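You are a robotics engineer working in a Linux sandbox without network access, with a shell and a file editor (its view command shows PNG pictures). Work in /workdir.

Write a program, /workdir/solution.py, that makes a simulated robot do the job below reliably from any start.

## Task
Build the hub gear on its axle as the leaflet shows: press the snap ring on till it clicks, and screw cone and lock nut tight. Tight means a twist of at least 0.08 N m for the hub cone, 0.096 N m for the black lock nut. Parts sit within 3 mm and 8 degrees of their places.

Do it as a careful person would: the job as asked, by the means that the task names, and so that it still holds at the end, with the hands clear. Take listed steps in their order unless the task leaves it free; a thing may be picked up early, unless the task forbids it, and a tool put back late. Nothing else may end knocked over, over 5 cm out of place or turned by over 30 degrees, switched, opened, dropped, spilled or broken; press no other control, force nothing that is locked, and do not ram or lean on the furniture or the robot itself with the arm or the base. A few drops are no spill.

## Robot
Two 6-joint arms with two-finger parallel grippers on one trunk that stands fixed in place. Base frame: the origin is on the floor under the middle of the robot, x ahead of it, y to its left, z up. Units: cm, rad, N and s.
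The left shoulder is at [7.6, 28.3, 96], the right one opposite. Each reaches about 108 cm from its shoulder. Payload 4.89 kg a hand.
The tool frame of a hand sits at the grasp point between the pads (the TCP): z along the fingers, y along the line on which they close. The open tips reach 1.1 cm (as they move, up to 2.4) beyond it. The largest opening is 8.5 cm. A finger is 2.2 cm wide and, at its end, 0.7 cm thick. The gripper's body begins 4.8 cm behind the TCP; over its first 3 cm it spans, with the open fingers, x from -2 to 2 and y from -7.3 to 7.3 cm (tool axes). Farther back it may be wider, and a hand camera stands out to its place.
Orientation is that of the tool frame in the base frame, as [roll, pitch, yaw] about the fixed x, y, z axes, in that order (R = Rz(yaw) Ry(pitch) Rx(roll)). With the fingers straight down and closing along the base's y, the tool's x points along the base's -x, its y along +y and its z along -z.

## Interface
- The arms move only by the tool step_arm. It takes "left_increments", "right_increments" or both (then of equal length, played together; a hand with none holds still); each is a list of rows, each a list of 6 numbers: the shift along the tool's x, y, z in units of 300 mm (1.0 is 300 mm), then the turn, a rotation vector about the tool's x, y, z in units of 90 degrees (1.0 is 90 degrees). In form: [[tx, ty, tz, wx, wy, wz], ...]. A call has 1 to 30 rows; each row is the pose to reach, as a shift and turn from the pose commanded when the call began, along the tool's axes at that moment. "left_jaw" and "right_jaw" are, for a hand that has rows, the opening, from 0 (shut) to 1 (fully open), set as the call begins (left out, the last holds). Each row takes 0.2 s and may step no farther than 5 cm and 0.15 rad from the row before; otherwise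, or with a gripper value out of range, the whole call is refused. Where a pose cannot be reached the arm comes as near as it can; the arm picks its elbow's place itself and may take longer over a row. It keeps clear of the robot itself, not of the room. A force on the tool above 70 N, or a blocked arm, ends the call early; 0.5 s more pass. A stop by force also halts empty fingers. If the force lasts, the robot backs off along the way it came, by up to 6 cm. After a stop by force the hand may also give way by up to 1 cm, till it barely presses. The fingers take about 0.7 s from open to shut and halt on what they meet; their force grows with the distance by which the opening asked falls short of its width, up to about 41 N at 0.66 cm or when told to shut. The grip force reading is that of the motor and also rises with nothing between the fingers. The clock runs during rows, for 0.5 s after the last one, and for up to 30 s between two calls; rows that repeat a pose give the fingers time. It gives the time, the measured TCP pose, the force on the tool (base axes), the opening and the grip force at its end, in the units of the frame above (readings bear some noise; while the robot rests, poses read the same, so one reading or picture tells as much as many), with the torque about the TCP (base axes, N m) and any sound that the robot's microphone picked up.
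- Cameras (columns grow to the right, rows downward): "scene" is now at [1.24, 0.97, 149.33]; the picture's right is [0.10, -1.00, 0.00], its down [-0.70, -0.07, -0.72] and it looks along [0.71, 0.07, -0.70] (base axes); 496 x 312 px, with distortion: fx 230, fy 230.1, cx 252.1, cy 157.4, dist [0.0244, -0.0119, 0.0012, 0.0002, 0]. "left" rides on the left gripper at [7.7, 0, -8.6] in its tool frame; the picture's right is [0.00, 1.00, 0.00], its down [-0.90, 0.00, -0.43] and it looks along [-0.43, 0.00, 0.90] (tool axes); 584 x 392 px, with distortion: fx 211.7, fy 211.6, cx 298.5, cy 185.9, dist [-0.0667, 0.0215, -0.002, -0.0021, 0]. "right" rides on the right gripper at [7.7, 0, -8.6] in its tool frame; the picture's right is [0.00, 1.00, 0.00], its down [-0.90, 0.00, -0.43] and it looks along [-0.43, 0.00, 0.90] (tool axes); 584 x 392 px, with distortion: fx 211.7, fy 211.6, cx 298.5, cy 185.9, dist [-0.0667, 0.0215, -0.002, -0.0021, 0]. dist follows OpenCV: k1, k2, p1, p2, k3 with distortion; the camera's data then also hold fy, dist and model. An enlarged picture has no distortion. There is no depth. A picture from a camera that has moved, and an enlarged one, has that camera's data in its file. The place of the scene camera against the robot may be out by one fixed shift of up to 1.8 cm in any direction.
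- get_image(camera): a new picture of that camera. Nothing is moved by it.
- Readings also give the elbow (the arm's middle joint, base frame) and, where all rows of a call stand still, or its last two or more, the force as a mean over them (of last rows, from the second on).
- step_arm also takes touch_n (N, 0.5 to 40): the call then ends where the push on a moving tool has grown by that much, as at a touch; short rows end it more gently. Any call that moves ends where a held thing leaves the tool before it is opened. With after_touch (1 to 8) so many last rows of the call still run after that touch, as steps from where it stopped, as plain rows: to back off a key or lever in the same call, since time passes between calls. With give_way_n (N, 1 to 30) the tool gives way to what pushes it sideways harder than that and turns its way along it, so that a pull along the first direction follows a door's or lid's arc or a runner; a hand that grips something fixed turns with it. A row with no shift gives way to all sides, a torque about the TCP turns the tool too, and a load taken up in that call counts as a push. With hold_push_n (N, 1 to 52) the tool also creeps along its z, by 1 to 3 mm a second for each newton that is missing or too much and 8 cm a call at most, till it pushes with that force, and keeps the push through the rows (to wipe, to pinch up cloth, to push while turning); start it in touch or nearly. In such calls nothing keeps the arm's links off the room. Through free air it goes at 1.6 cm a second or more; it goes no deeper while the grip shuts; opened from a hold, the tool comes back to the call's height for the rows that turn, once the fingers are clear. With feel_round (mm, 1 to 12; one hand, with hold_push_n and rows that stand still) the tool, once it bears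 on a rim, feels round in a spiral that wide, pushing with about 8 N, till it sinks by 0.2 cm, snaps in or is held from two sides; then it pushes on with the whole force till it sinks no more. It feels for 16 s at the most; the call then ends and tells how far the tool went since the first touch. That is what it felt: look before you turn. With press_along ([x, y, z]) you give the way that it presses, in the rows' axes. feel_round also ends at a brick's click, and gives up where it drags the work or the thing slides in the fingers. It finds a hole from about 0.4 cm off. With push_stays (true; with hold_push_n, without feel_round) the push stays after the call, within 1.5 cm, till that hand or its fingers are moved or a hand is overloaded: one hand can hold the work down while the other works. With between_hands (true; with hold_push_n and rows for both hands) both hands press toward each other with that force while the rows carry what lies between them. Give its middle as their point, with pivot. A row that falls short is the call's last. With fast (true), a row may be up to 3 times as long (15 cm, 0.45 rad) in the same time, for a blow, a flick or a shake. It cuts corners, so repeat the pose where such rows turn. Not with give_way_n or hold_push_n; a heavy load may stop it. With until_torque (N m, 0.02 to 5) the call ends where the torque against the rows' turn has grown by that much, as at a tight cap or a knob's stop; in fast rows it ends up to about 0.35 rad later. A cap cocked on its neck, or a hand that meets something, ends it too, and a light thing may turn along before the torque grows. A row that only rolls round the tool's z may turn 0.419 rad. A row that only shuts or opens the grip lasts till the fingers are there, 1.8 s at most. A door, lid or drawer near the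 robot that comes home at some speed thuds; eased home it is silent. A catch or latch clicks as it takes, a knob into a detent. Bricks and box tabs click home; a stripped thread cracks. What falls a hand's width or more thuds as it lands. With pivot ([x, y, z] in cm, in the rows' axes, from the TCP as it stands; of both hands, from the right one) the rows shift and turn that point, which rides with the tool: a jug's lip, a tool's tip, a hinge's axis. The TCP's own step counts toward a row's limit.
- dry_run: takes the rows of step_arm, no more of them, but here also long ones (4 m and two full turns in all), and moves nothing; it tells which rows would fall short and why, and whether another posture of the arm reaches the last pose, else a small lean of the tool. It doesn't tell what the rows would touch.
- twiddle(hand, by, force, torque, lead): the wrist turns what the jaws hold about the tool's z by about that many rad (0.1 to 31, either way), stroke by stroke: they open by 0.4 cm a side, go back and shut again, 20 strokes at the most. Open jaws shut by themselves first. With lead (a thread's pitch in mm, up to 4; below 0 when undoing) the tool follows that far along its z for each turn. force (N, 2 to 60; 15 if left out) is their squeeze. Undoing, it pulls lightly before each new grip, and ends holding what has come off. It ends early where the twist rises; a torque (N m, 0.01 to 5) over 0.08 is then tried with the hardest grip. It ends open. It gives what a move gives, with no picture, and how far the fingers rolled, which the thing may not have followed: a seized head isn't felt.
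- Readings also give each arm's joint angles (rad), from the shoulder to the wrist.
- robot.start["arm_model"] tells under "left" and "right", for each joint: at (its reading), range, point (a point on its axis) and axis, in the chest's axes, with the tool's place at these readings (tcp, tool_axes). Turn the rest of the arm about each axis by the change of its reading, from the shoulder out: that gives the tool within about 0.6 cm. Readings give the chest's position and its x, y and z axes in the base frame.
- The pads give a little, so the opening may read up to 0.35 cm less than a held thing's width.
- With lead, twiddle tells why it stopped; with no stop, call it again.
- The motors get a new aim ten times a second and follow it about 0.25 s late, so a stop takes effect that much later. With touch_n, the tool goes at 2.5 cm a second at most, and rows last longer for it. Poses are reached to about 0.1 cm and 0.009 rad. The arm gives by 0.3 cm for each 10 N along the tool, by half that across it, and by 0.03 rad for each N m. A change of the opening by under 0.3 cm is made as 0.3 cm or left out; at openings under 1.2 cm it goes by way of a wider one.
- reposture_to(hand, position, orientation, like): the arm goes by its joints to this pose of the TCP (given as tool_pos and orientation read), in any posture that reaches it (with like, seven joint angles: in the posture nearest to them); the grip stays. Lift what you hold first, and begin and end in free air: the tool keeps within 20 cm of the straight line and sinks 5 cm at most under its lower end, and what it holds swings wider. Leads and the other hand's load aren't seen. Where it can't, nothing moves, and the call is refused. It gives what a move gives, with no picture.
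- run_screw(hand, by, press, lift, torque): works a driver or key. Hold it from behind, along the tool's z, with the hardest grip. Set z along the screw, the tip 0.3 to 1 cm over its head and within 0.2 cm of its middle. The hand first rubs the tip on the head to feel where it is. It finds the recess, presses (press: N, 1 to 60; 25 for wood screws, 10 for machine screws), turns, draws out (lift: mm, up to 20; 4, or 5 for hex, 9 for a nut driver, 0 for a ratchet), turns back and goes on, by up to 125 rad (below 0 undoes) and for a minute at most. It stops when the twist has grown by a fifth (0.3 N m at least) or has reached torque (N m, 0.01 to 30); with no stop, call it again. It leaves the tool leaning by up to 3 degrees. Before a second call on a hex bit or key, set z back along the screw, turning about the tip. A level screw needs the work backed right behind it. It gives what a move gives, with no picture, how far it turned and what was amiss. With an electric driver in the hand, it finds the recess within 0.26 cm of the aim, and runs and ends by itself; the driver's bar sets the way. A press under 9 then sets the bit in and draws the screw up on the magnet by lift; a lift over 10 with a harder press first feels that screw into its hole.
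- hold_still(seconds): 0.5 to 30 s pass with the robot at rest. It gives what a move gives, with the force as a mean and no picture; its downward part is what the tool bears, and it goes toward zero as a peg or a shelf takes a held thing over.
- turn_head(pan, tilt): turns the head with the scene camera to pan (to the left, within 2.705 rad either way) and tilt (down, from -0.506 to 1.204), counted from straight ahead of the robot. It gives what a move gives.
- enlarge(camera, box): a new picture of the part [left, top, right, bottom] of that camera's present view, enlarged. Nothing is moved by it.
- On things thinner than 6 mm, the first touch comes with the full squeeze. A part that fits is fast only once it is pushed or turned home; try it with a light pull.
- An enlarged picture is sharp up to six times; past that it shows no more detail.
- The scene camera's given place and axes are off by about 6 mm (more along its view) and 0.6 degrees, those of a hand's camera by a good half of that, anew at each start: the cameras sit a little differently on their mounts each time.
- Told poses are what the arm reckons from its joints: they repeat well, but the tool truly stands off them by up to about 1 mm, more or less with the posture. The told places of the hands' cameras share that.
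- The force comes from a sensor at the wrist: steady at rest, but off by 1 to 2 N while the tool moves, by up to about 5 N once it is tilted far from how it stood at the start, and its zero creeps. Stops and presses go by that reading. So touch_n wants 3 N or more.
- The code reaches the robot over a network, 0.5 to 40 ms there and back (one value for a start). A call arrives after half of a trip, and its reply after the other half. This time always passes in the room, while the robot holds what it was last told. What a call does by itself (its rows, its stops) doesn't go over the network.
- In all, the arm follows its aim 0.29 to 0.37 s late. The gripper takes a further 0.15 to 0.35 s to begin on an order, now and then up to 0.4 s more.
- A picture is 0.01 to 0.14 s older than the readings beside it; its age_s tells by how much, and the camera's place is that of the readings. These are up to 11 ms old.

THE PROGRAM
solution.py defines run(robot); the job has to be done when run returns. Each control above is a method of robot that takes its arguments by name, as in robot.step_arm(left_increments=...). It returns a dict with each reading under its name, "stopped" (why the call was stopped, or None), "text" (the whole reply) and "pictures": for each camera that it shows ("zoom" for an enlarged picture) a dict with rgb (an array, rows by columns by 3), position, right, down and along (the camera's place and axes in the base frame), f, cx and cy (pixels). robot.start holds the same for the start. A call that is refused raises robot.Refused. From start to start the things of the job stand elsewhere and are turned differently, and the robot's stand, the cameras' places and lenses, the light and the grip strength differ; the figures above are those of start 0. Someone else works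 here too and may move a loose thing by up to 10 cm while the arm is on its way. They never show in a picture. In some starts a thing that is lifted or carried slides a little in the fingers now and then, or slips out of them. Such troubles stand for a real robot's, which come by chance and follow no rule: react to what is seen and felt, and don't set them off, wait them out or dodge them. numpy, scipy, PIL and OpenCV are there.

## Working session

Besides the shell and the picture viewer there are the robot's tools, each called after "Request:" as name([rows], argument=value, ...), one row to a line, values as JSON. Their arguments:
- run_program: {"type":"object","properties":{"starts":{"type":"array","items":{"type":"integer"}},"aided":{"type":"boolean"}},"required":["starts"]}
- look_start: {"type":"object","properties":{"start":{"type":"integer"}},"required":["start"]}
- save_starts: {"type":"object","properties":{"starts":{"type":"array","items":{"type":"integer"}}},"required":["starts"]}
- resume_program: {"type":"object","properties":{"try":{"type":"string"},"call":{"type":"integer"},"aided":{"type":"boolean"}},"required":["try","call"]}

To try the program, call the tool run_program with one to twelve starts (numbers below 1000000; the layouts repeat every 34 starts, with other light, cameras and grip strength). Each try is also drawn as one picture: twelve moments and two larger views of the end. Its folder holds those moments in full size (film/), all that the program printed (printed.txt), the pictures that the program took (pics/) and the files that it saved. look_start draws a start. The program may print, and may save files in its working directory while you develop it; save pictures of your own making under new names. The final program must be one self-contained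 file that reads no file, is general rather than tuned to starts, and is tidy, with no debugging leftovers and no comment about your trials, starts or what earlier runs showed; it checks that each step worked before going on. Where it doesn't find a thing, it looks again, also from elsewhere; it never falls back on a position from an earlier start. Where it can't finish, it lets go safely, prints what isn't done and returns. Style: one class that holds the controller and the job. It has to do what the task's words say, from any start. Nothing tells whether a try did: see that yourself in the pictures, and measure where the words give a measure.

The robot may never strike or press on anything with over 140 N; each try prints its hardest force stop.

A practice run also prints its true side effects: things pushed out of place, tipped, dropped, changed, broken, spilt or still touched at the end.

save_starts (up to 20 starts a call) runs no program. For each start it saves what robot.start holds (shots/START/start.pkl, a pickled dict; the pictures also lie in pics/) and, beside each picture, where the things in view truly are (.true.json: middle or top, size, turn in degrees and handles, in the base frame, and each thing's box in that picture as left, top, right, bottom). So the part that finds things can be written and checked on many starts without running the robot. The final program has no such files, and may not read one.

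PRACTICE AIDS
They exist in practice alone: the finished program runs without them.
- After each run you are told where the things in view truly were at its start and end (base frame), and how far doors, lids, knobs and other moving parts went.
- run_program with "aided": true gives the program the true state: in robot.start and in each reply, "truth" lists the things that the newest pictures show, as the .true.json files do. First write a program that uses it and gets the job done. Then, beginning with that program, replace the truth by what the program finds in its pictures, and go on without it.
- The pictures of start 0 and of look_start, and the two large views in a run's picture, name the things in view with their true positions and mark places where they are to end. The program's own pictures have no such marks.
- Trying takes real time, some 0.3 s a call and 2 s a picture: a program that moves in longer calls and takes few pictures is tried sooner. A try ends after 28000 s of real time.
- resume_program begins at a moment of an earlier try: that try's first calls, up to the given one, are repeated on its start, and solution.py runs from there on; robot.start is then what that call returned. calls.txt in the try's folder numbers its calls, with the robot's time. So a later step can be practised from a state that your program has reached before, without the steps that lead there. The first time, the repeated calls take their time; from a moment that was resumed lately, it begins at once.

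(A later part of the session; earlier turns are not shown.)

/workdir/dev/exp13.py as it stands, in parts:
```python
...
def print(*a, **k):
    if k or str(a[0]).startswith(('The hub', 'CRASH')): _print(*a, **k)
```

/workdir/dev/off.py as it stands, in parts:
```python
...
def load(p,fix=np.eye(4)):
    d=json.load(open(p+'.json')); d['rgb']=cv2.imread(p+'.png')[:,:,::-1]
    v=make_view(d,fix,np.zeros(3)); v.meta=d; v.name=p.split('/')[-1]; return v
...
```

Request:
run_program(starts=[213,214,215,216,217,218,219,220,221,222])

```text
start 213: the program ran to its end; ended at 2272 s after 959 calls; force stops 0; side effects: none; picture: runs/031_start213/film.png
truly, at the start (base frame, cm): planet carrier middle [91.7, 23.5, 76.6], turned -87.0 degrees; sun gear middle [92.1, 29.8, 76.1], turned -87.0 degrees; planet gear middle [78.2, 20.1, 76.1], turned -87.0 degrees; planet gear middle [77.9, 25.1, 76.1], turned -87.0 degrees; planet gear middle [77.7, 30.1, 76.1], turned -87.0 degrees; planet gear middle [77.4, 35.1, 76.1], turned -87.0 degrees; carrier plate middle [84.5, 22.5, 76.4], turned -87.0 degrees; gear ring middle [96.5, 39.1, 75.9], turned 112.0 degrees; clutch middle [84.7, 29.8, 76.2], turned -87.0 degrees; clutch spring middle [81.8, 44.7, 74.7], turned -86.0 degrees; spring collar middle [79.8, 40.5, 76.2], turned -87.0 degrees; ball ring middle [77.7, 10.3, 75.9], turned 11.0 degrees; ball cage middle [93.2, -6.4, 76.3], turned -87.0 degrees; driver middle [100.6, -16.7, 75.2], turned -100.0 degrees; hub sprocket middle [82.4, 0.6, 76.1], turned -87.0 degrees; lock washer middle [78.5, -10.9, 76.2], turned -87.0 degrees
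truly, at the end (base frame, cm): planet carrier middle [88.8, 12.5, 80.8], turned -90.0 degrees; sun gear middle [88.8, 12.5, 81.0], turned -112.0 degrees; planet gear middle [89.8, 13.6, 81.0], turned -45.0 degrees; planet gear middle [87.6, 13.6, 81.0], turned -113.0 degrees; planet gear middle [87.6, 11.4, 81.0], turned -23.0 degrees; planet gear middle [89.9, 11.4, 81.0], turned 0.0 degrees; carrier plate middle [88.8, 12.5, 81.9], turned -90.0 degrees; gear ring middle [88.8, 12.5, 81.6], turned 38.0 degrees; clutch middle [88.8, 12.6, 82.8], turned -90.0 degrees; clutch spring middle [88.8, 12.6, 84.0], turned 175.0 degrees; ball ring middle [88.9, 12.5, 83.0], turned 10.0 degrees; ball cage middle [88.8, 12.5, 83.5], turned -129.0 degrees; driver middle [88.8, 12.5, 84.4], turned -25.0 degrees; hub sprocket middle [88.8, 12.5, 84.5], turned -65.0 degrees; lock washer middle [88.7, 12.5, 86.6], turned -73.0 degrees; snap ring middle [88.8, 12.5, 85.2], turned -88.0 degrees
planet gear 4: it slipped out of the fingers
planet gear 4: the planet gear 4 slipped out of the fingers
planet gear 4: the planet gear 4 is not to be found
planet gear 4: the planet gear 4 is not to be found
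planet gear 4: the planet gear 4 could not be taken to the axle as it lay
The hub is built.

start 214: the program ran to its end; ended at 1522 s after 600 calls; force stops 0; side effects: none; picture: runs/031_start214/film.png
truly, at the start (base frame, cm): planet carrier middle [87.8, 20.7, 76.6], turned -85.0 degrees; sun gear middle [87.9, 27.1, 76.1], turned -85.0 degrees; planet gear middle [74.3, 16.9, 76.1], turned -85.0 degrees; planet gear middle [73.9, 21.8, 76.1], turned -85.0 degrees; planet gear middle [73.5, 26.8, 76.1], turned -85.0 degrees; planet gear middle [73.0, 31.8, 76.1], turned -85.0 degrees; carrier plate middle [80.5, 19.4, 76.4], turned -85.0 degrees; gear ring middle [92.5, 37.5, 75.8], turned -157.0 degrees; clutch middle [80.5, 26.7, 76.2], turned -85.0 degrees; clutch spring middle [72.2, 41.4, 74.7], turned 103.0 degrees; spring collar middle [75.3, 37.3, 76.2], turned -85.0 degrees; ball ring middle [99.6, -19.5, 74.7], turned -165.0 degrees; ball cage middle [90.4, -9.1, 76.3], turned -85.0 degrees; driver middle [90.8, -17.5, 76.3], turned -85.0 degrees; hub sprocket middle [79.2, -2.5, 76.1], turned -85.0 degrees; lock washer middle [75.8, -14.1, 76.2], turned -85.0 degrees
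truly, at the end (base frame, cm): planet carrier middle [85.2, 9.6, 80.8], turned -87.0 degrees; planet gear middle [86.3, 10.8, 81.0], turned -43.0 degrees; planet gear middle [84.0, 10.7, 81.0], turned -109.0 degrees; planet gear middle [84.2, 8.5, 81.0], turned -21.0 degrees; planet gear middle [86.4, 8.6, 81.0], turned -136.0 degrees; carrier plate middle [85.2, 9.7, 81.9], turned -85.0 degrees; gear ring middle [85.2, 9.7, 81.6], turned -173.0 degrees; clutch middle [85.2, 9.7, 82.8], turned -85.0 degrees; clutch spring middle [85.2, 9.7, 84.0], turned 175.0 degrees; spring collar middle [85.2, 9.7, 84.9], turned -100.0 degrees; ball ring middle [85.2, 9.7, 83.0], turned -91.0 degrees; ball cage middle [85.3, 9.7, 83.5], turned -143.0 degrees; driver middle [85.3, 9.7, 84.4], turned -160.0 degrees; hub sprocket middle [85.3, 9.7, 84.5], turned -62.0 degrees; lock washer middle [85.3, 9.7, 86.6], turned -71.0 degrees; snap ring middle [85.3, 9.7, 85.2], turned -85.0 degrees
The hub is built.

start 215: the program ran to its end; ended at 1483 s after 591 calls; force stops 0; side effects: none; picture: runs/031_start215/film.png
truly, at the start (base frame, cm): planet carrier middle [81.1, 3.1, 76.6], turned -95.0 degrees; sun gear middle [82.3, 9.3, 76.1], turned -95.0 degrees; planet gear middle [67.2, 1.6, 76.1], turned -95.0 degrees; planet gear middle [67.6, 6.6, 76.1], turned -95.0 degrees; planet gear middle [68.1, 11.6, 76.1], turned -95.0 degrees; planet gear middle [68.5, 16.6, 76.1], turned -95.0 degrees; carrier plate middle [73.7, 3.0, 76.4], turned -95.0 degrees; gear ring middle [81.8, 18.4, 76.3], turned -95.0 degrees; clutch middle [75.0, 10.2, 76.2], turned -95.0 degrees; clutch spring middle [74.9, 25.4, 74.7], turned 24.0 degrees; spring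 collar middle [71.7, 21.6, 76.2], turned -95.0 degrees; ball ring middle [66.4, -10.0, 75.9], turned 171.0 degrees; ball cage middle [78.4, -26.8, 76.3], turned -95.0 degrees; driver middle [80.4, -37.5, 76.3], turned -83.0 degrees; hub sprocket middle [68.6, -18.3, 76.1], turned -95.0 degrees; lock washer middle [63.2, -29.2, 76.2], turned -95.0 degrees
truly, at the end (base frame, cm): planet carrier middle [76.7, -7.4, 80.8], turned -97.0 degrees; sun gear middle [76.7, -7.4, 81.0], turned -119.0 degrees; planet gear middle [75.7, -6.1, 81.0], turned -142.0 degrees; planet gear middle [75.5, -8.3, 81.0], turned -30.0 degrees; planet gear middle [77.7, -8.6, 81.0], turned -119.0 degrees; planet gear middle [78.0, -6.3, 81.0], turned 128.0 degrees; carrier plate middle [76.6, -7.4, 81.9], turned -97.0 degrees; gear ring middle [76.7, -7.4, 81.6], turned -110.0 degrees; clutch middle [76.6, -7.4, 82.8], turned -97.0 degrees; clutch spring middle [76.7, -7.4, 84.0], turned 96.0 degrees; spring collar middle [76.6, -7.4, 84.9], turned -110.0 degrees; ball ring middle [76.8, -7.4, 83.0], turned 171.0 degrees; ball cage middle [76.7, -7.4, 83.5], turned -76.0 degrees; driver middle [76.7, -7.4, 84.4], turned -68.0 degrees; hub sprocket middle [76.7, -7.4, 84.5], turned -73.0 degrees; lock washer middle [76.7, -7.3, 86.6], turned -80.0 degrees
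The hub is built.

start 216: the program ran to its end; ended at 1631 s after 645 calls; force stops 0; side effects: none; picture: runs/031_start216/film.png
truly, at the start (base frame, cm): planet carrier middle [81.0, -4.0, 76.6], turned -103.0 degrees; sun gear middle [83.1, 2.0, 76.1], turned -103.0 degrees; planet gear middle [67.0, -3.5, 76.1], turned -103.0 degrees; planet gear middle [68.2, 1.4, 76.1], turned -103.0 degrees; planet gear middle [69.3, 6.3, 76.1], turned -103.0 degrees; planet gear middle [70.4, 11.1, 76.1], turned -103.0 degrees; carrier plate middle [73.7, -3.0, 76.4], turned -103.0 degrees; gear ring middle [93.2, 12.5, 75.1], turned -74.0 degrees; clutch middle [76.0, 4.0, 76.2], turned -103.0 degrees; clutch spring middle [73.1, 20.1, 74.7], turned -144.0 degrees; spring collar middle [74.3, 15.7, 76.2], turned -103.0 degrees; ball ring middle [75.8, -24.6, 75.9], turned -103.0 degrees; ball cage middle [74.1, -33.2, 76.3], turned -103.0 degrees; driver middle [76.5, -45.4, 75.9], turned -97.0 degrees; hub sprocket middle [65.6, -23.4, 76.1], turned -103.0 degrees; lock washer middle [58.7, -33.4, 76.2], turned -103.0 degrees
truly, at the end (base frame, cm): planet carrier middle [75.1, -13.7, 80.8], turned -103.0 degrees; sun gear middle [75.1, -13.7, 81.0], turned -120.0 degrees; planet gear middle [76.4, -12.9, 81.0], turned -103.0 degrees; planet gear middle [74.2, -12.4, 81.0], turned -171.0 degrees; planet gear middle [73.7, -14.6, 81.0], turned -81.0 degrees; planet gear middle [75.9, -15.1, 81.0], turned -13.0 degrees; carrier plate middle [75.0, -13.7, 81.9], turned -103.0 degrees; gear ring middle [75.2, -13.7, 81.6], turned -90.0 degrees; clutch middle [75.1, -13.7, 82.8], turned 167.0 degrees; clutch spring middle [75.0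, -13.7, 84.0], turned 106.0 degrees; spring collar middle [75.0, -13.7, 84.9], turned -119.0 degrees; ball ring middle [75.2, -13.8, 83.0], turned -88.0 degrees; ball cage middle [75.1, -13.8, 83.5], turned -84.0 degrees; driver middle [75.1, -13.8, 84.4], turned -65.0 degrees; hub sprocket middle [75.0, -13.8, 84.5], turned -81.0 degrees; lock washer middle [75.0, -13.7, 86.6], turned -92.0 degrees
clutch: the clutch slipped out of the fingers
hub cone: the hub cone could not be taken to the axle as it lay
The hub is built.

start 217: the program ran to its end; ended at 1498 s after 602 calls; force stops 0; side effects: none; picture: runs/031_start217/film.png
truly, at the start (base frame, cm): planet carrier middle [72.1, 16.0, 76.6], turned 72.0 degrees; sun gear middle [84.4, 35.3, 76.1], turned -84.0 degrees; planet gear middle [71.0, 24.8, 76.1], turned -84.0 degrees; planet gear middle [70.5, 29.8, 76.1], turned -84.0 degrees; planet gear middle [69.9, 34.8, 76.1], turned -84.0 degrees; planet gear middle [69.4, 39.7, 76.1], turned -84.0 degrees; carrier plate middle [77.1, 27.5, 76.4], turned -84.0 degrees; gear ring middle [89.5, 48.7, 75.1], turned -126.0 degrees; clutch middle [77.0, 34.8, 76.2], turned -84.0 degrees; clutch spring middle [73.0, 32.6, 75.9], turned -82.0 degrees; spring collar middle [71.6, 45.3, 76.2], turned -84.0 degrees; ball ring middle [86.2, 7.8, 75.9], turned -84.0 degrees; ball cage middle [87.4, -0.9, 76.3], turned -84.0 degrees; driver middle [85.0, -11.1, 76.3], turned 84.0 degrees; hub sprocket middle [76.2, 5.6, 76.1], turned -84.0 degrees; lock washer middle [73.0, -6.1, 76.2], turned -84.0 degrees
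truly, at the end (base frame, cm): planet carrier middle [81.9, 17.8, 80.8], turned 98.0 degrees; sun gear middle [81.9, 17.8, 81.0], turned -104.0 degrees; planet gear middle [80.7, 18.8, 81.0], turned -141.0 degrees; planet gear middle [81.0, 16.6, 81.0], turned -14.0 degrees; planet gear middle [83.2, 16.9, 81.0], turned -104.0 degrees; planet gear middle [82.9, 19.1, 81.0], turned 143.0 degrees; carrier plate middle [81.9, 17.8, 81.9], turned -82.0 degrees; gear ring middle [82.0, 17.8, 81.6], turned -160.0 degrees; clutch middle [81.9, 17.8, 82.8], turned -82.0 degrees; clutch spring middle [82.0, 17.8, 84.0], turned -98.0 degrees; spring collar middle [81.9, 17.8, 84.9], turned -99.0 degrees; ball ring middle [82.0, 17.8, 83.0], turned -84.0 degrees; ball cage middle [82.0, 17.8, 83.5], turned -62.0 degrees; driver middle [81.9, 17.8, 84.4], turned 98.0 degrees; hub sprocket middle [81.9, 17.7, 84.5], turned -62.0 degrees; lock washer middle [81.9, 17.8, 86.6], turned -70.0 degrees
The hub is built.

start 218: the program ran to its end; ended at 1714 s after 637 calls; force stops 0; side effects: none; picture: runs/031_start218/film.png
truly, at the start (base frame, cm): planet carrier middle [95.1, 24.5, 76.6], turned -84.0 degrees; sun gear middle [95.2, 30.8, 76.1], turned -84.0 degrees; planet gear middle [81.7, 20.5, 76.1], turned -84.0 degrees; planet gear middle [81.2, 25.4, 76.1], turned -84.0 degrees; planet gear middle [80.7, 30.4, 76.1], turned -84.0 degrees; planet gear middle [80.3, 35.4, 76.1], turned -84.0 degrees; carrier plate middle [87.9, 23.1, 76.4], turned -84.0 degrees; gear ring middle [100.3, 45.3, 75.1], turned 171.0 degrees; clutch middle [87.8, 30.4, 76.2], turned -84.0 degrees; clutch spring middle [78.6, 24.0, 75.9], turned 101.0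 degrees; spring collar middle [82.4, 40.9, 76.2], turned -84.0 degrees; ball ring middle [81.0, 12.1, 75.9], turned 166.0 degrees; ball cage middle [98.1, -5.4, 76.3], turned -84.0 degrees; driver middle [106.5, -14.5, 75.2], turned 35.0 degrees; hub sprocket middle [86.9, 1.2, 76.1], turned -84.0 degrees; lock washer middle [83.6, -10.5, 76.2], turned -84.0 degrees
truly, at the end (base frame, cm): planet carrier middle [92.7, 13.4, 80.8], turned -85.0 degrees; sun gear middle [92.7, 13.4, 81.0], turned -108.0 degrees; planet gear middle [93.7, 14.6, 81.0], turned 162.0 degrees; planet gear middle [91.5, 14.4, 81.0], turned -107.0 degrees; planet gear middle [91.7, 12.2, 81.0], turned 95.0 degrees; planet gear middle [93.9, 12.4, 81.0], turned 50.0 degrees; carrier plate middle [92.7, 13.4, 81.9], turned -85.0 degrees; gear ring middle [92.8, 13.4, 81.6], turned 156.0 degrees; clutch middle [92.7, 13.4, 82.8], turned -85.0 degrees; clutch spring middle [92.7, 13.4, 84.0], turned 101.0 degrees; spring collar middle [92.7, 13.4, 84.9], turned -99.0 degrees; ball ring middle [92.8, 13.4, 83.0], turned 165.0 degrees; driver middle [92.8, 13.4, 84.4], turned 50.0 degrees; hub sprocket middle [92.8, 13.4, 84.5], turned 6.0 degrees; lock washer middle [92.6, 13.4, 86.6], turned -70.0 degrees; snap ring middle [92.8, 13.4, 85.2], turned -84.0 degrees
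planet gear 3: it slipped out of the fingers
The hub is built.

start 219: the program ran to its end; ended at 1468 s after 586 calls; force stops 0; side effects: none; picture: runs/031_start219/film.png
truly, at the start (base frame, cm): planet carrier middle [84.4, 18.0, 76.6], turned -91.0 degrees; sun gear middle [85.2, 24.3, 76.1], turned -91.0 degrees; planet gear middle [70.7, 15.6, 76.1], turned -91.0 degrees; planet gear middle [70.8, 20.6, 76.1], turned -91.0 degrees; planet gear middle [70.9, 25.6, 76.1], turned -91.0 degrees; planet gear middle [71.0, 30.6, 76.1], turned -91.0 degrees; carrier plate middle [77.1, 17.4, 76.4], turned -91.0 degrees; gear ring middle [84.0, 33.3, 76.3], turned -91.0 degrees; clutch middle [77.8, 24.7, 76.2], turned -91.0 degrees; clutch spring middle [90.1, 31.1, 74.7], turned -167.0 degrees; spring collar middle [73.8, 35.8, 76.2], turned -91.0 degrees; ball ring middle [69.5, 5.2, 75.9], turned -75.0 degrees; ball cage middle [83.8, -12.0, 76.3], turned -91.0 degrees; driver middle [88.7, -20.5, 76.0], turned -109.0 degrees; hub sprocket middle [73.5, -4.2, 76.1], turned -91.0 degrees; lock washer middle [68.8, -15.4, 76.2], turned -91.0 degrees
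truly, at the end (base frame, cm): planet carrier middle [80.7, 7.3, 80.8], turned -92.0 degrees; sun gear middle [80.7, 7.3, 81.0], turned -112.0 degrees; planet gear middle [81.9, 8.3, 81.0], turned -47.0 degrees; planet gear middle [79.6, 8.4, 81.0], turned -115.0 degrees; planet gear middle [79.5, 6.2, 81.0], turned -25.0 degrees; planet gear middle [81.8, 6.1, 81.0], turned -137.0 degrees; carrier plate middle [80.7, 7.3, 81.9], turned -92.0 degrees; gear ring middle [80.7, 7.2, 81.6], turned -106.0 degrees; clutch middle [80.7, 7.3, 82.8], turned -92.0 degrees; ball ring middle [80.7, 7.2, 83.0], turned -75.0 degrees; ball cage middle [80.7, 7.2, 83.5], turned -69.0 degrees; driver middle [80.7, 7.3, 84.4], turned -32.0 degrees; hub sprocket middle [80.7, 7.4, 84.5], turned -92.0 degrees; lock washer middle [80.7, 7.3, 86.6], turned -77.0 degrees; snap ring middle [80.7, 7.3, 85.2], turned -91.0 degrees; hub cone middle [80.7, 7.3, 85.9], turned -144.0 degrees
The hub is built.

start 220: the program ran to its end; ended at 1511 s after 591 calls; force stops 0; side effects: none; picture: runs/031_start220/film.png
truly, at the start (base frame, cm): planet carrier middle [68.7, 14.8, 76.6], turned -24.0 degrees; sun gear middle [79.7, 32.2, 76.1], turned -80.0 degrees; planet gear middle [67.0, 20.9, 76.1], turned -80.0 degrees; planet gear middle [66.2, 25.8, 76.1], turned -80.0 degrees; planet gear middle [65.3, 30.7, 76.1], turned -80.0 degrees; planet gear middle [64.5, 35.7, 76.1], turned -80.0 degrees; carrier plate middle [73.0, 23.9, 76.4], turned -80.0 degrees; gear ring middle [79.9, 26.2, 76.3], turned -178.0 degrees; clutch middle [72.3, 31.2, 76.2], turned -80.0 degrees; clutch spring middle [62.3, 22.4, 74.7], turned -75.0 degrees; spring collar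 middle [66.2, 41.3, 76.2], turned -80.0 degrees; ball ring middle [83.4, 4.9, 75.9], turned -80.0 degrees; ball cage middle [85.2, -3.7, 76.3], turned -80.0 degrees; driver middle [86.3, -12.0, 76.3], turned -80.0 degrees; hub sprocket middle [73.5, 2.0, 76.1], turned -80.0 degrees; lock washer middle [71.1, -9.9, 76.2], turned -80.0 degrees
truly, at the end (base frame, cm): planet carrier middle [78.5, 14.6, 80.8], turned 8.0 degrees; sun gear middle [78.5, 14.6, 81.0], turned -104.0 degrees; planet gear middle [77.3, 15.6, 81.0], turned -127.0 degrees; planet gear middle [77.6, 13.4, 81.0], turned -15.0 degrees; planet gear middle [79.8, 13.7, 81.0], turned -106.0 degrees; planet gear middle [79.5, 15.9, 81.0], turned 143.0 degrees; carrier plate middle [78.5, 14.6, 81.9], turned -82.0 degrees; gear ring middle [78.5, 14.6, 81.6], turned -177.0 degrees; clutch middle [78.5, 14.6, 82.8], turned -82.0 degrees; clutch spring middle [78.4, 14.6, 84.0], turned -96.0 degrees; spring collar middle [78.5, 14.6, 84.9], turned -95.0 degrees; ball ring middle [78.6, 14.6, 83.0], turned -65.0 degrees; ball cage middle [78.6, 14.6, 83.5], turned -79.0 degrees; driver middle [78.5, 14.6, 84.4], turned -55.0 degrees; hub sprocket middle [78.6, 14.6, 84.5], turned -80.0 degrees; lock washer middle [78.5, 14.6, 86.6], turned -48.0 degrees
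The hub is built.

start 221: the program ran to its end; ended at 1481 s after 605 calls; force stops 0; side effects: none; picture: runs/031_start221/film.png
truly, at the start (base frame, cm): planet carrier middle [78.0, 28.9, 76.7], turned -129.0 degrees; sun gear middle [84.6, 19.8, 76.1], turned -86.0 degrees; planet gear middle [70.8, 9.9, 76.1], turned -86.0 degrees; planet gear middle [70.5, 14.9, 76.1], turned -86.0 degrees; planet gear middle [70.2, 19.9, 76.1], turned -86.0 degrees; planet gear middle [69.8, 24.9, 76.1], turned -86.0 degrees; carrier plate middle [77.0, 12.3, 76.4], turned -86.0 degrees; gear ring middle [88.1, 30.3, 76.1], turned -155.0 degrees; clutch middle [77.2, 19.7, 76.2], turned -86.0 degrees; clutch spring middle [68.1, 29.4, 75.9], turned 156.0 degrees; spring collar middle [72.2, 30.4, 76.2], turned -86.0 degrees; ball ring middle [95.2, -24.9, 74.7], turned -155.0 degrees; ball cage middle [86.1, -16.5, 76.3], turned -86.0 degrees; driver middle [82.1, -27.0, 76.3], turned 78.0 degrees; hub sprocket middle [75.2, -9.5, 76.1], turned -86.0 degrees; lock washer middle [71.5, -21.1, 76.2], turned -86.0 degrees
truly, at the end (base frame, cm): planet carrier middle [81.5, 2.5, 80.8], turned -177.0 degrees; sun gear middle [81.5, 2.5, 81.0], turned -110.0 degrees; planet gear middle [82.5, 3.7, 81.0], turned -42.0 degrees; planet gear middle [80.3, 3.5, 81.0], turned -109.0 degrees; planet gear middle [80.4, 1.3, 81.0], turned -20.0 degrees; planet gear middle [82.6, 1.4, 81.0], turned -131.0 degrees; carrier plate middle [81.4, 2.5, 81.9], turned -86.0 degrees; gear ring middle [81.5, 2.5, 81.6], turned -171.0 degrees; clutch middle [81.4, 2.5, 82.8], turned -87.0 degrees; clutch spring middle [81.4, 2.5, 84.0], turned 145.0 degrees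; spring collar middle [81.4, 2.5, 84.9], turned -102.0 degrees; ball ring middle [81.5, 2.5, 83.0], turned -170.0 degrees; ball cage middle [81.5, 2.5, 83.5], turned -67.0 degrees; driver middle [81.5, 2.5, 84.4], turned 93.0 degrees; hub sprocket middle [81.6, 2.5, 84.5], turned -64.0 degrees; lock washer middle [81.4, 2.5, 86.6], turned -72.0 degrees
The hub is built.

start 222: the program ran to its end; ended at 1548 s after 635 calls; force stops 0; side effects: none; picture: runs/031_start222/film.png
truly, at the start (base frame, cm): planet carrier middle [64.3, 0.0, 76.6], turned -89.0 degrees; sun gear middle [83.6, 15.2, 76.1], turned -96.0 degrees; planet gear middle [68.3, 7.6, 76.1], turned -96.0 degrees; planet gear middle [68.8, 12.6, 76.1], turned -96.0 degrees; planet gear middle [69.3, 17.6, 76.1], turned -96.0 degrees; planet gear middle [69.8, 22.6, 76.1], turned -96.0 degrees; carrier plate middle [74.9, 9.0, 76.4], turned -96.0 degrees; gear ring middle [83.1, 24.3, 76.3], turned -96.0 degrees; clutch middle [76.2, 16.2, 76.2], turned -96.0 degrees; clutch spring middle [91.9, 25.2, 74.7], turned 171.0 degrees; spring collar middle [73.0, 27.6, 76.2], turned -96.0 degrees; ball ring middle [79.8, -12.1, 75.9], turned -96.0 degrees; ball cage middle [79.3, -20.9, 76.3], turned -96.0 degrees; driver middle [82.4, -30.1, 76.3], turned -16.0 degrees; hub sprocket middle [69.6, -12.3, 76.1], turned -96.0 degrees; lock washer middle [64.1, -23.1, 76.2], turned -96.0 degrees
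truly, at the end (base frame, cm): planet carrier middle [77.7, -1.4, 80.8], turned -97.0 degrees; sun gear middle [77.7, -1.4, 81.0], turned -127.0 degrees; planet gear middle [78.9, -0.5, 81.0], turned -52.0 degrees; planet gear middle [76.7, -0.2, 81.0], turned -119.0 degrees; planet gear middle [76.4, -2.4, 81.0], turned -29.0 degrees; planet gear middle [78.6, -2.7, 81.0], turned -143.0 degrees; carrier plate middle [77.7, -1.4, 81.9], turned -97.0 degrees; gear ring middle [77.6, -1.5, 81.6], turned -111.0 degrees; clutch middle [77.6, -1.4, 82.8], turned -97.0 degrees; clutch spring middle [77.7, -1.4, 84.0], turned 149.0 degrees; spring collar middle [77.6, -1.4, 84.9], turned -85.0 degrees; ball ring middle [77.7, -1.4, 83.0], turned -81.0 degrees; ball cage middle [77.7, -1.4, 83.5], turned -74.0 degrees; driver middle [77.7, -1.4, 84.4], turned 14.0 degrees; hub sprocket middle [77.8, -1.4, 84.5], turned -73.0 degrees; lock washer middle [77.7, -1.4, 86.6], turned -84.0 degrees
sun gear: it slipped out of the fingers
The hub is built.
```

```bash
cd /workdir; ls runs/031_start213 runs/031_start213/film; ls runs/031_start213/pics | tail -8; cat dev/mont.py
```

```text
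runs/031_start213:
calls.txt
film
film.png
pics
printed.txt
solution.py

runs/031_start213/film:
00_0s.png
01_48s.png
02_95s.png
03_210s.png
04_340s.png
05_491s.png
06_810s.png
07_1080s.png
08_1334s.png
09_1645s.png
10_1930s.png
11_2272s.png
948_zoom.json
948_zoom.png
955_zoom.json
955_zoom.png
957_zoom.json
957_zoom.png
998_zoom.json
998_zoom.png
import cv2,numpy as np,sys
# usage: mont.py out cols scale rot files...
out,cols,scale,rot=sys.argv[1],int(sys.argv[2]),float(sys.argv[3]),int(sys.argv[4])
ims=[]
for f in sys.argv[5:]:
    i=cv2.imread(f)
    if rot: i=np.ascontiguousarray(i[::-1,::-1])
    i=cv2.resize(i,None,fx=scale,fy=scale,interpolation=cv2.INTER_CUBIC if scale>1 else cv2.INTER_AREA)
    cv2.putText(i,'/'.join(f.split('/')[-2:])[:-4],(3,12),0,0.42,(0,255,255),1,cv2.LINE_AA)
    ims.append(i)
H=max(i.shape[0] for i in ims);W=max(i.shape[1] for i in ims)
rows=(len(ims)+cols-1)//cols
o=np.zeros((rows*H,cols*W,3),np.uint8)
for k,i in enumerate(ims): o[k//cols*H:k//cols*H+i.shape[0],k%cols*W:k%cols*W+i.shape[1]]=i
cv2.imwrite(out,o)
```

View /workdir/runs/031_start213/film.png

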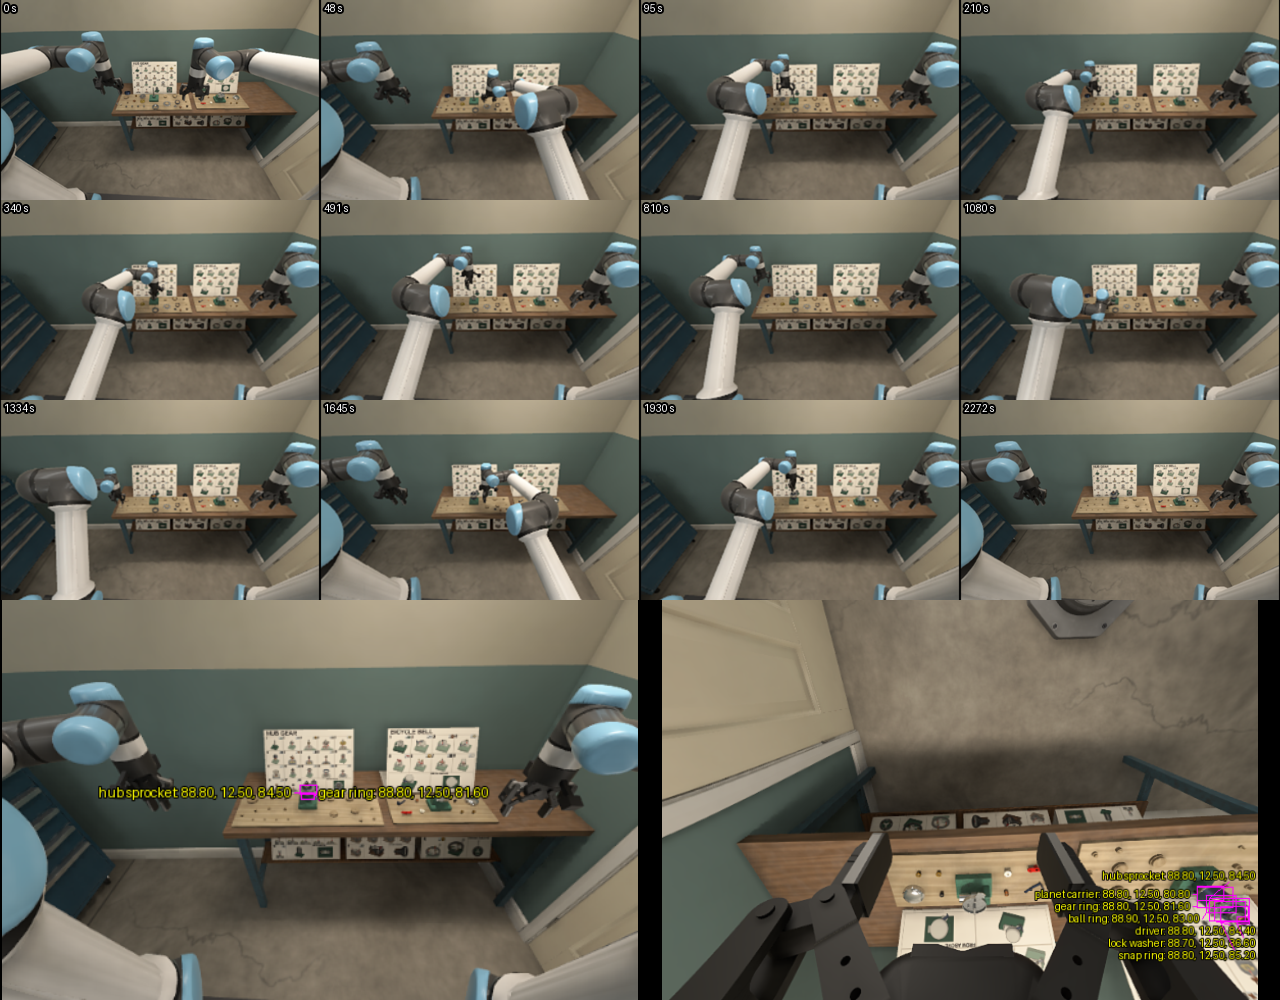

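```bash
cd /workdir && F=""; for k in 213 214 215 216 217 218 219 220 221 222; do f=$(ls runs/031_start$k/pics/*_zoom.png | sort -t/ -k4 -n | tail -1); echo $f $(wc -l < runs/031_start$k/calls.txt) $(ls runs/031_start$k/pics/*_zoom.png | wc -l); F="$F $f"; done; python3 dev/mont.py pics/m.png 4 0.62 0 $F; tail -32 runs/031_start213/calls.txt | cut -c1-160; ls runs/031_start213/pics | sort -n | tail -6
```

```text
runs/031_start213/pics/1000_zoom.png 959 319
runs/031_start214/pics/644_zoom.png 600 168
runs/031_start215/pics/626_zoom.png 591 168
runs/031_start216/pics/686_zoom.png 645 177
runs/031_start217/pics/640_zoom.png 602 168
runs/031_start218/pics/675_zoom.png 637 180
runs/031_start219/pics/629_zoom.png 586 168
runs/031_start220/pics/632_zoom.png 591 168
runs/031_start221/pics/642_zoom.png 605 175
runs/031_start222/pics/675_zoom.png 635 185
928 2190.5 s twiddle
929 2197.1 s step_arm
930 2198.2 s step_arm
931 2206.9 s twiddle
932 2213.5 s step_arm
933 2214.5 s step_arm
934 2230.8 s twiddle
935 2232.8 s step_arm
936 2234.9 s step_arm
937 2234.9 s enlarge
938 2236.8 s step_arm
939 2236.8 s enlarge
940 2245.5 s step_arm
941 2247.3 s step_arm
942 2248.3 s hold_still
943 2249.3 s hold_still
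944 2250.8 s step_arm
945 2251.6 s step_arm
946 2252.6 s hold_still
947 2253.6 s hold_still
948 2254.4 s step_arm
949 2255.5 s hold_still
950 2256.5 s hold_still
951 2257.3 s step_arm
952 2258.3 s hold_still
953 2259.3 s hold_still
954 2260.2 s step_arm
955 2261.2 s hold_still
956 2262.2 s hold_still
957 2263.6 s step_arm
958 2265.6 s step_arm
959 2272.2 s step_arm
957_zoom.json
957_zoom.png
998_zoom.json
998_zoom.png
1000_zoom.json
1000_zoom.png
```

View /workdir/pics/m.png

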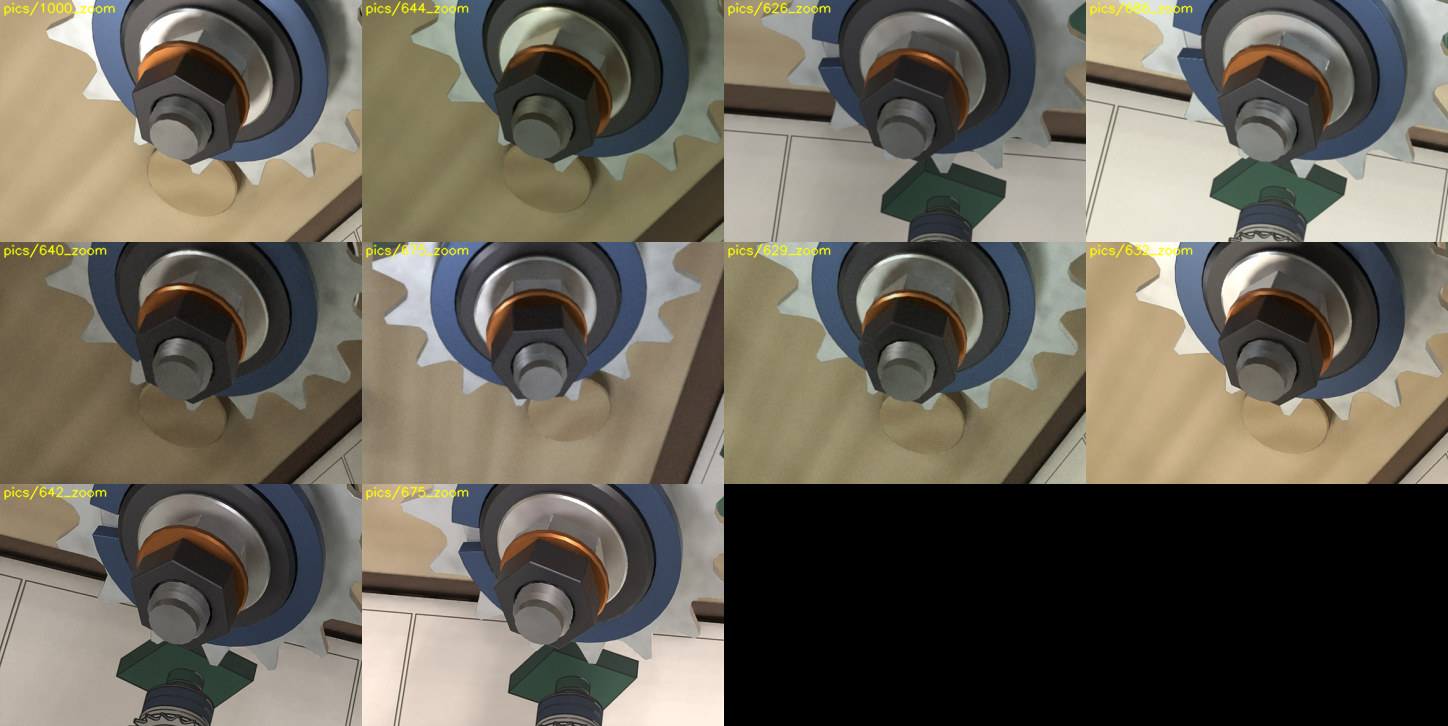

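```bash
cd /workdir && cat > dev/after.py <<'E'
# lists the pairs of close views taken of the stack after each part was let go
import glob,json,sys,numpy as np,cv2
ST={213:(88.8,12.5),214:(85.2,9.7),218:(92.7,13.4),219:(80.7,7.3)}
rows=[]
for k,xy in ST.items():
    fs=sorted(glob.glob(f'runs/031_start{k}/pics/*_zoom.json'),key=lambda f:int(f.split('/')[-1].split('_')[0]))
    sel=[]
    for f in fs:
        d=json.load(open(f))
        if not sel and f==fs[0] and k==213: print({a:(b if not isinstance(b,list) else np.round(b,2).tolist()) for a,b in d.items()})
        p=np.array(d['position']); t=np.array([*xy,83.0]); v=t-p
        c=np.array([v@d['right'],v@d['down'],v@d['along']])
        u=d['f']*c[:2]/c[2]+[d['cx'],d['cy']]
        sl=np.hypot(*v[:2])/-v[2]
        if -150<u[0]<730 and -150<u[1]<540 and sl>0.55 and np.linalg.norm(v)<26: sel.append(f[:-5]+'.png')
    print(k,len(sel),' '.join(s.split('/')[-1].split('_')[0] for s in sel))
    open(f'/tmp/sel{k}.txt','w').write(' '.join(sel))
E
python3 dev/after.py
```

```text
{'position': [1.7, 0.56, 150.07], 'right': [0.05, -1.0, 0.0], 'down': [-0.64, -0.03, -0.76], 'along': [0.76, 0.04, -0.65], 'f': 594.4, 'cx': 289.2, 'cy': 202.7, 'age_s': 0.02}
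213 52 028 031 034 039 068 070 114 136 157 178 200 221 223 265 273 284 295 324 329 333 337 350 352 362 371 381 392 415 419 423 427 453 461 471 498 502 507 511 587 606 633 653 678 698 724 744 776 798 817 851 894 937
214 21 028 030 033 114 136 157 179 200 220 241 268 288 316 336 367 390 419 441 461 543 580
218 27 026 029 032 036 071 073 117 139 160 182 203 236 258 279 306 327 353 373 399 419 453 476 496 532 576 610 675
219 22 028 030 033 072 113 135 157 179 201 222 242 269 289 317 338 364 385 435 455 488 533 564
```

```bash
cd /workdir && z(){ k=$1; shift; for n in "$@"; do printf "runs/031_start$k/pics/%s_zoom.png " $n; done; }; python3 dev/mont.py pics/m.png 5 0.5 0 $(z 213 587 678 698 724 744) $(z 214 114 136 157 220 241) $(z 218 353 373 399 419 453) $(z 219 289 317 338 364 385)
```

```text
(no output)
```

View /workdir/pics/m.png

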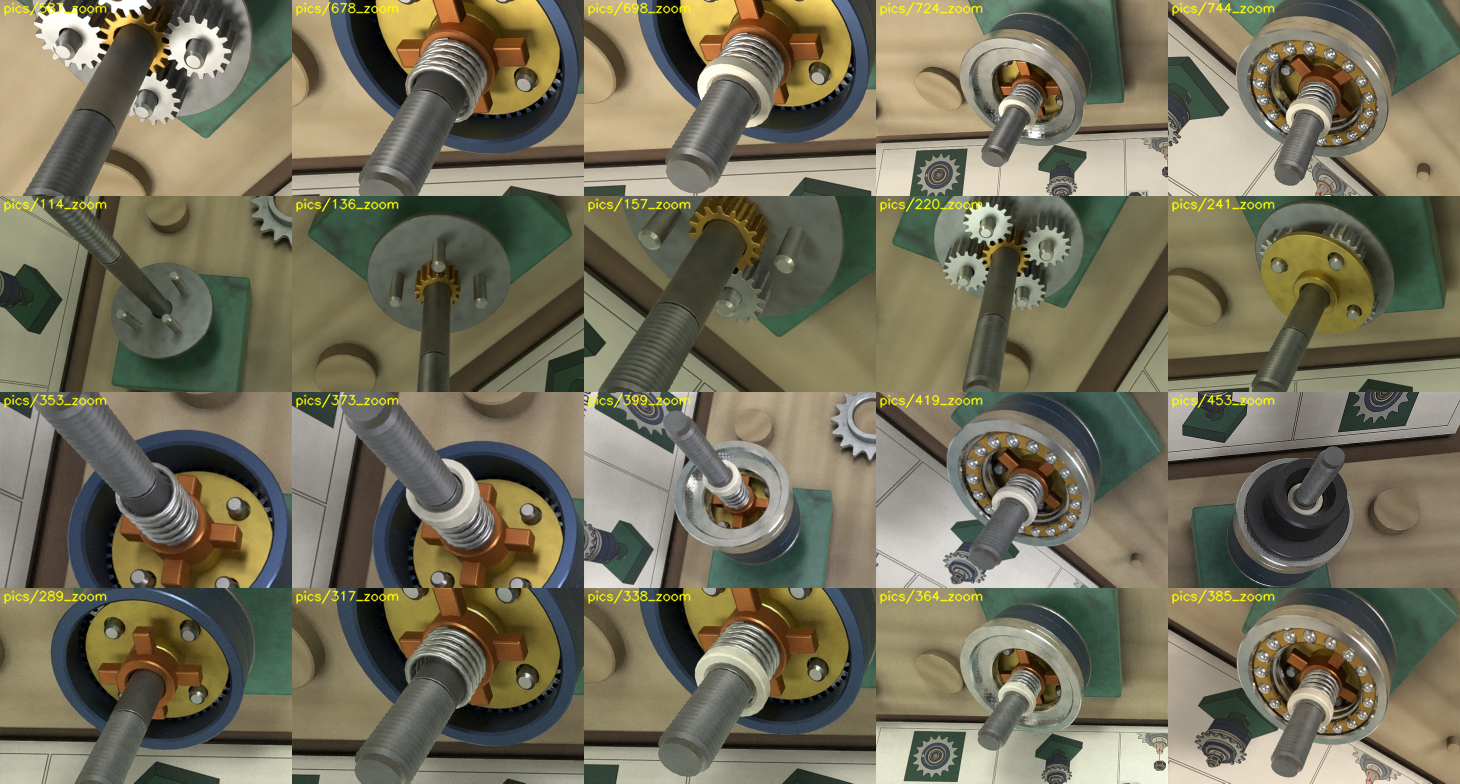

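```bash
cd /workdir && cmp solution.py runs/031_start213/solution.py && cmp solution.py final_031.py && echo same; grep -nE '^(class|import|from) ' solution.py; echo "--- leftovers:"; grep -nEi 'self\.(log|note|snapshot|truth)|#dev|traceback|pickle|open\(|imwrite|imread|np\.load|\btodo\b|debug|\brun [0-9]|start [0-9]|layout|earlier run' solution.py; echo "--- prints:"; grep -n 'print(' solution.py; python3 - <<'E'
import ast,re
s=open('solution.py').read(); t=ast.parse(s)
names=[n.name for n in ast.walk(t) if isinstance(n,ast.FunctionDef)]+[x.id for n in t.body if isinstance(n,ast.Assign) for g in n.targets for x in ast.walk(g) if isinstance(x,ast.Name)]
print('unused:',[n for n in names if len(re.findall(r'\b'+n+r'\b',s))<2])
E
head -24 solution.py; tail -4 solution.py
```

```text
same
6:from contextlib import suppress
7:from functools import cache
8:from itertools import combinations, product
9:from types import SimpleNamespace as Record
11:import cv2
12:import numpy as np
13:from scipy.optimize import least_squares
14:from scipy.spatial import cKDTree
15:from scipy.spatial.transform import Rotation
888:class HubBuilder:
--- leftovers:
--- prints:
1175:                print(f"board: {trouble}")
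1943:                print(f"{part.name}: {trouble}")
1965:            print("The hub is built.")
1967:            print(f"Stopped: {trouble}. Not done: {', '.join(p.name for p in PARTS if p.name not in self.built)}.")
unused: ['__init__']
"""Builds the hub gear on its axle, part by part, in the order of the leaflet.

Lengths are in cm, angles in rad. A pose is a 4 x 4 matrix. The frame of a part has its origin
in the middle of its underside and z along its bore.
"""
from contextlib import suppress
from functools import cache
from itertools import combinations, product
from types import SimpleNamespace as Record

import cv2
import numpy as np
from scipy.optimize import least_squares
from scipy.spatial import cKDTree
from scipy.spatial.transform import Rotation

UP = np.array([0.0, 0.0, 1.0])
HANDS = ("left", "right")
WIDE = (8, 8, 8, 5, 5, 3, 3, 2, 2, 1.5, 1.5)


# ---------------------------------------------------------------- poses

def unit(v):


def run(robot):
    HubBuilder(robot).build()
```

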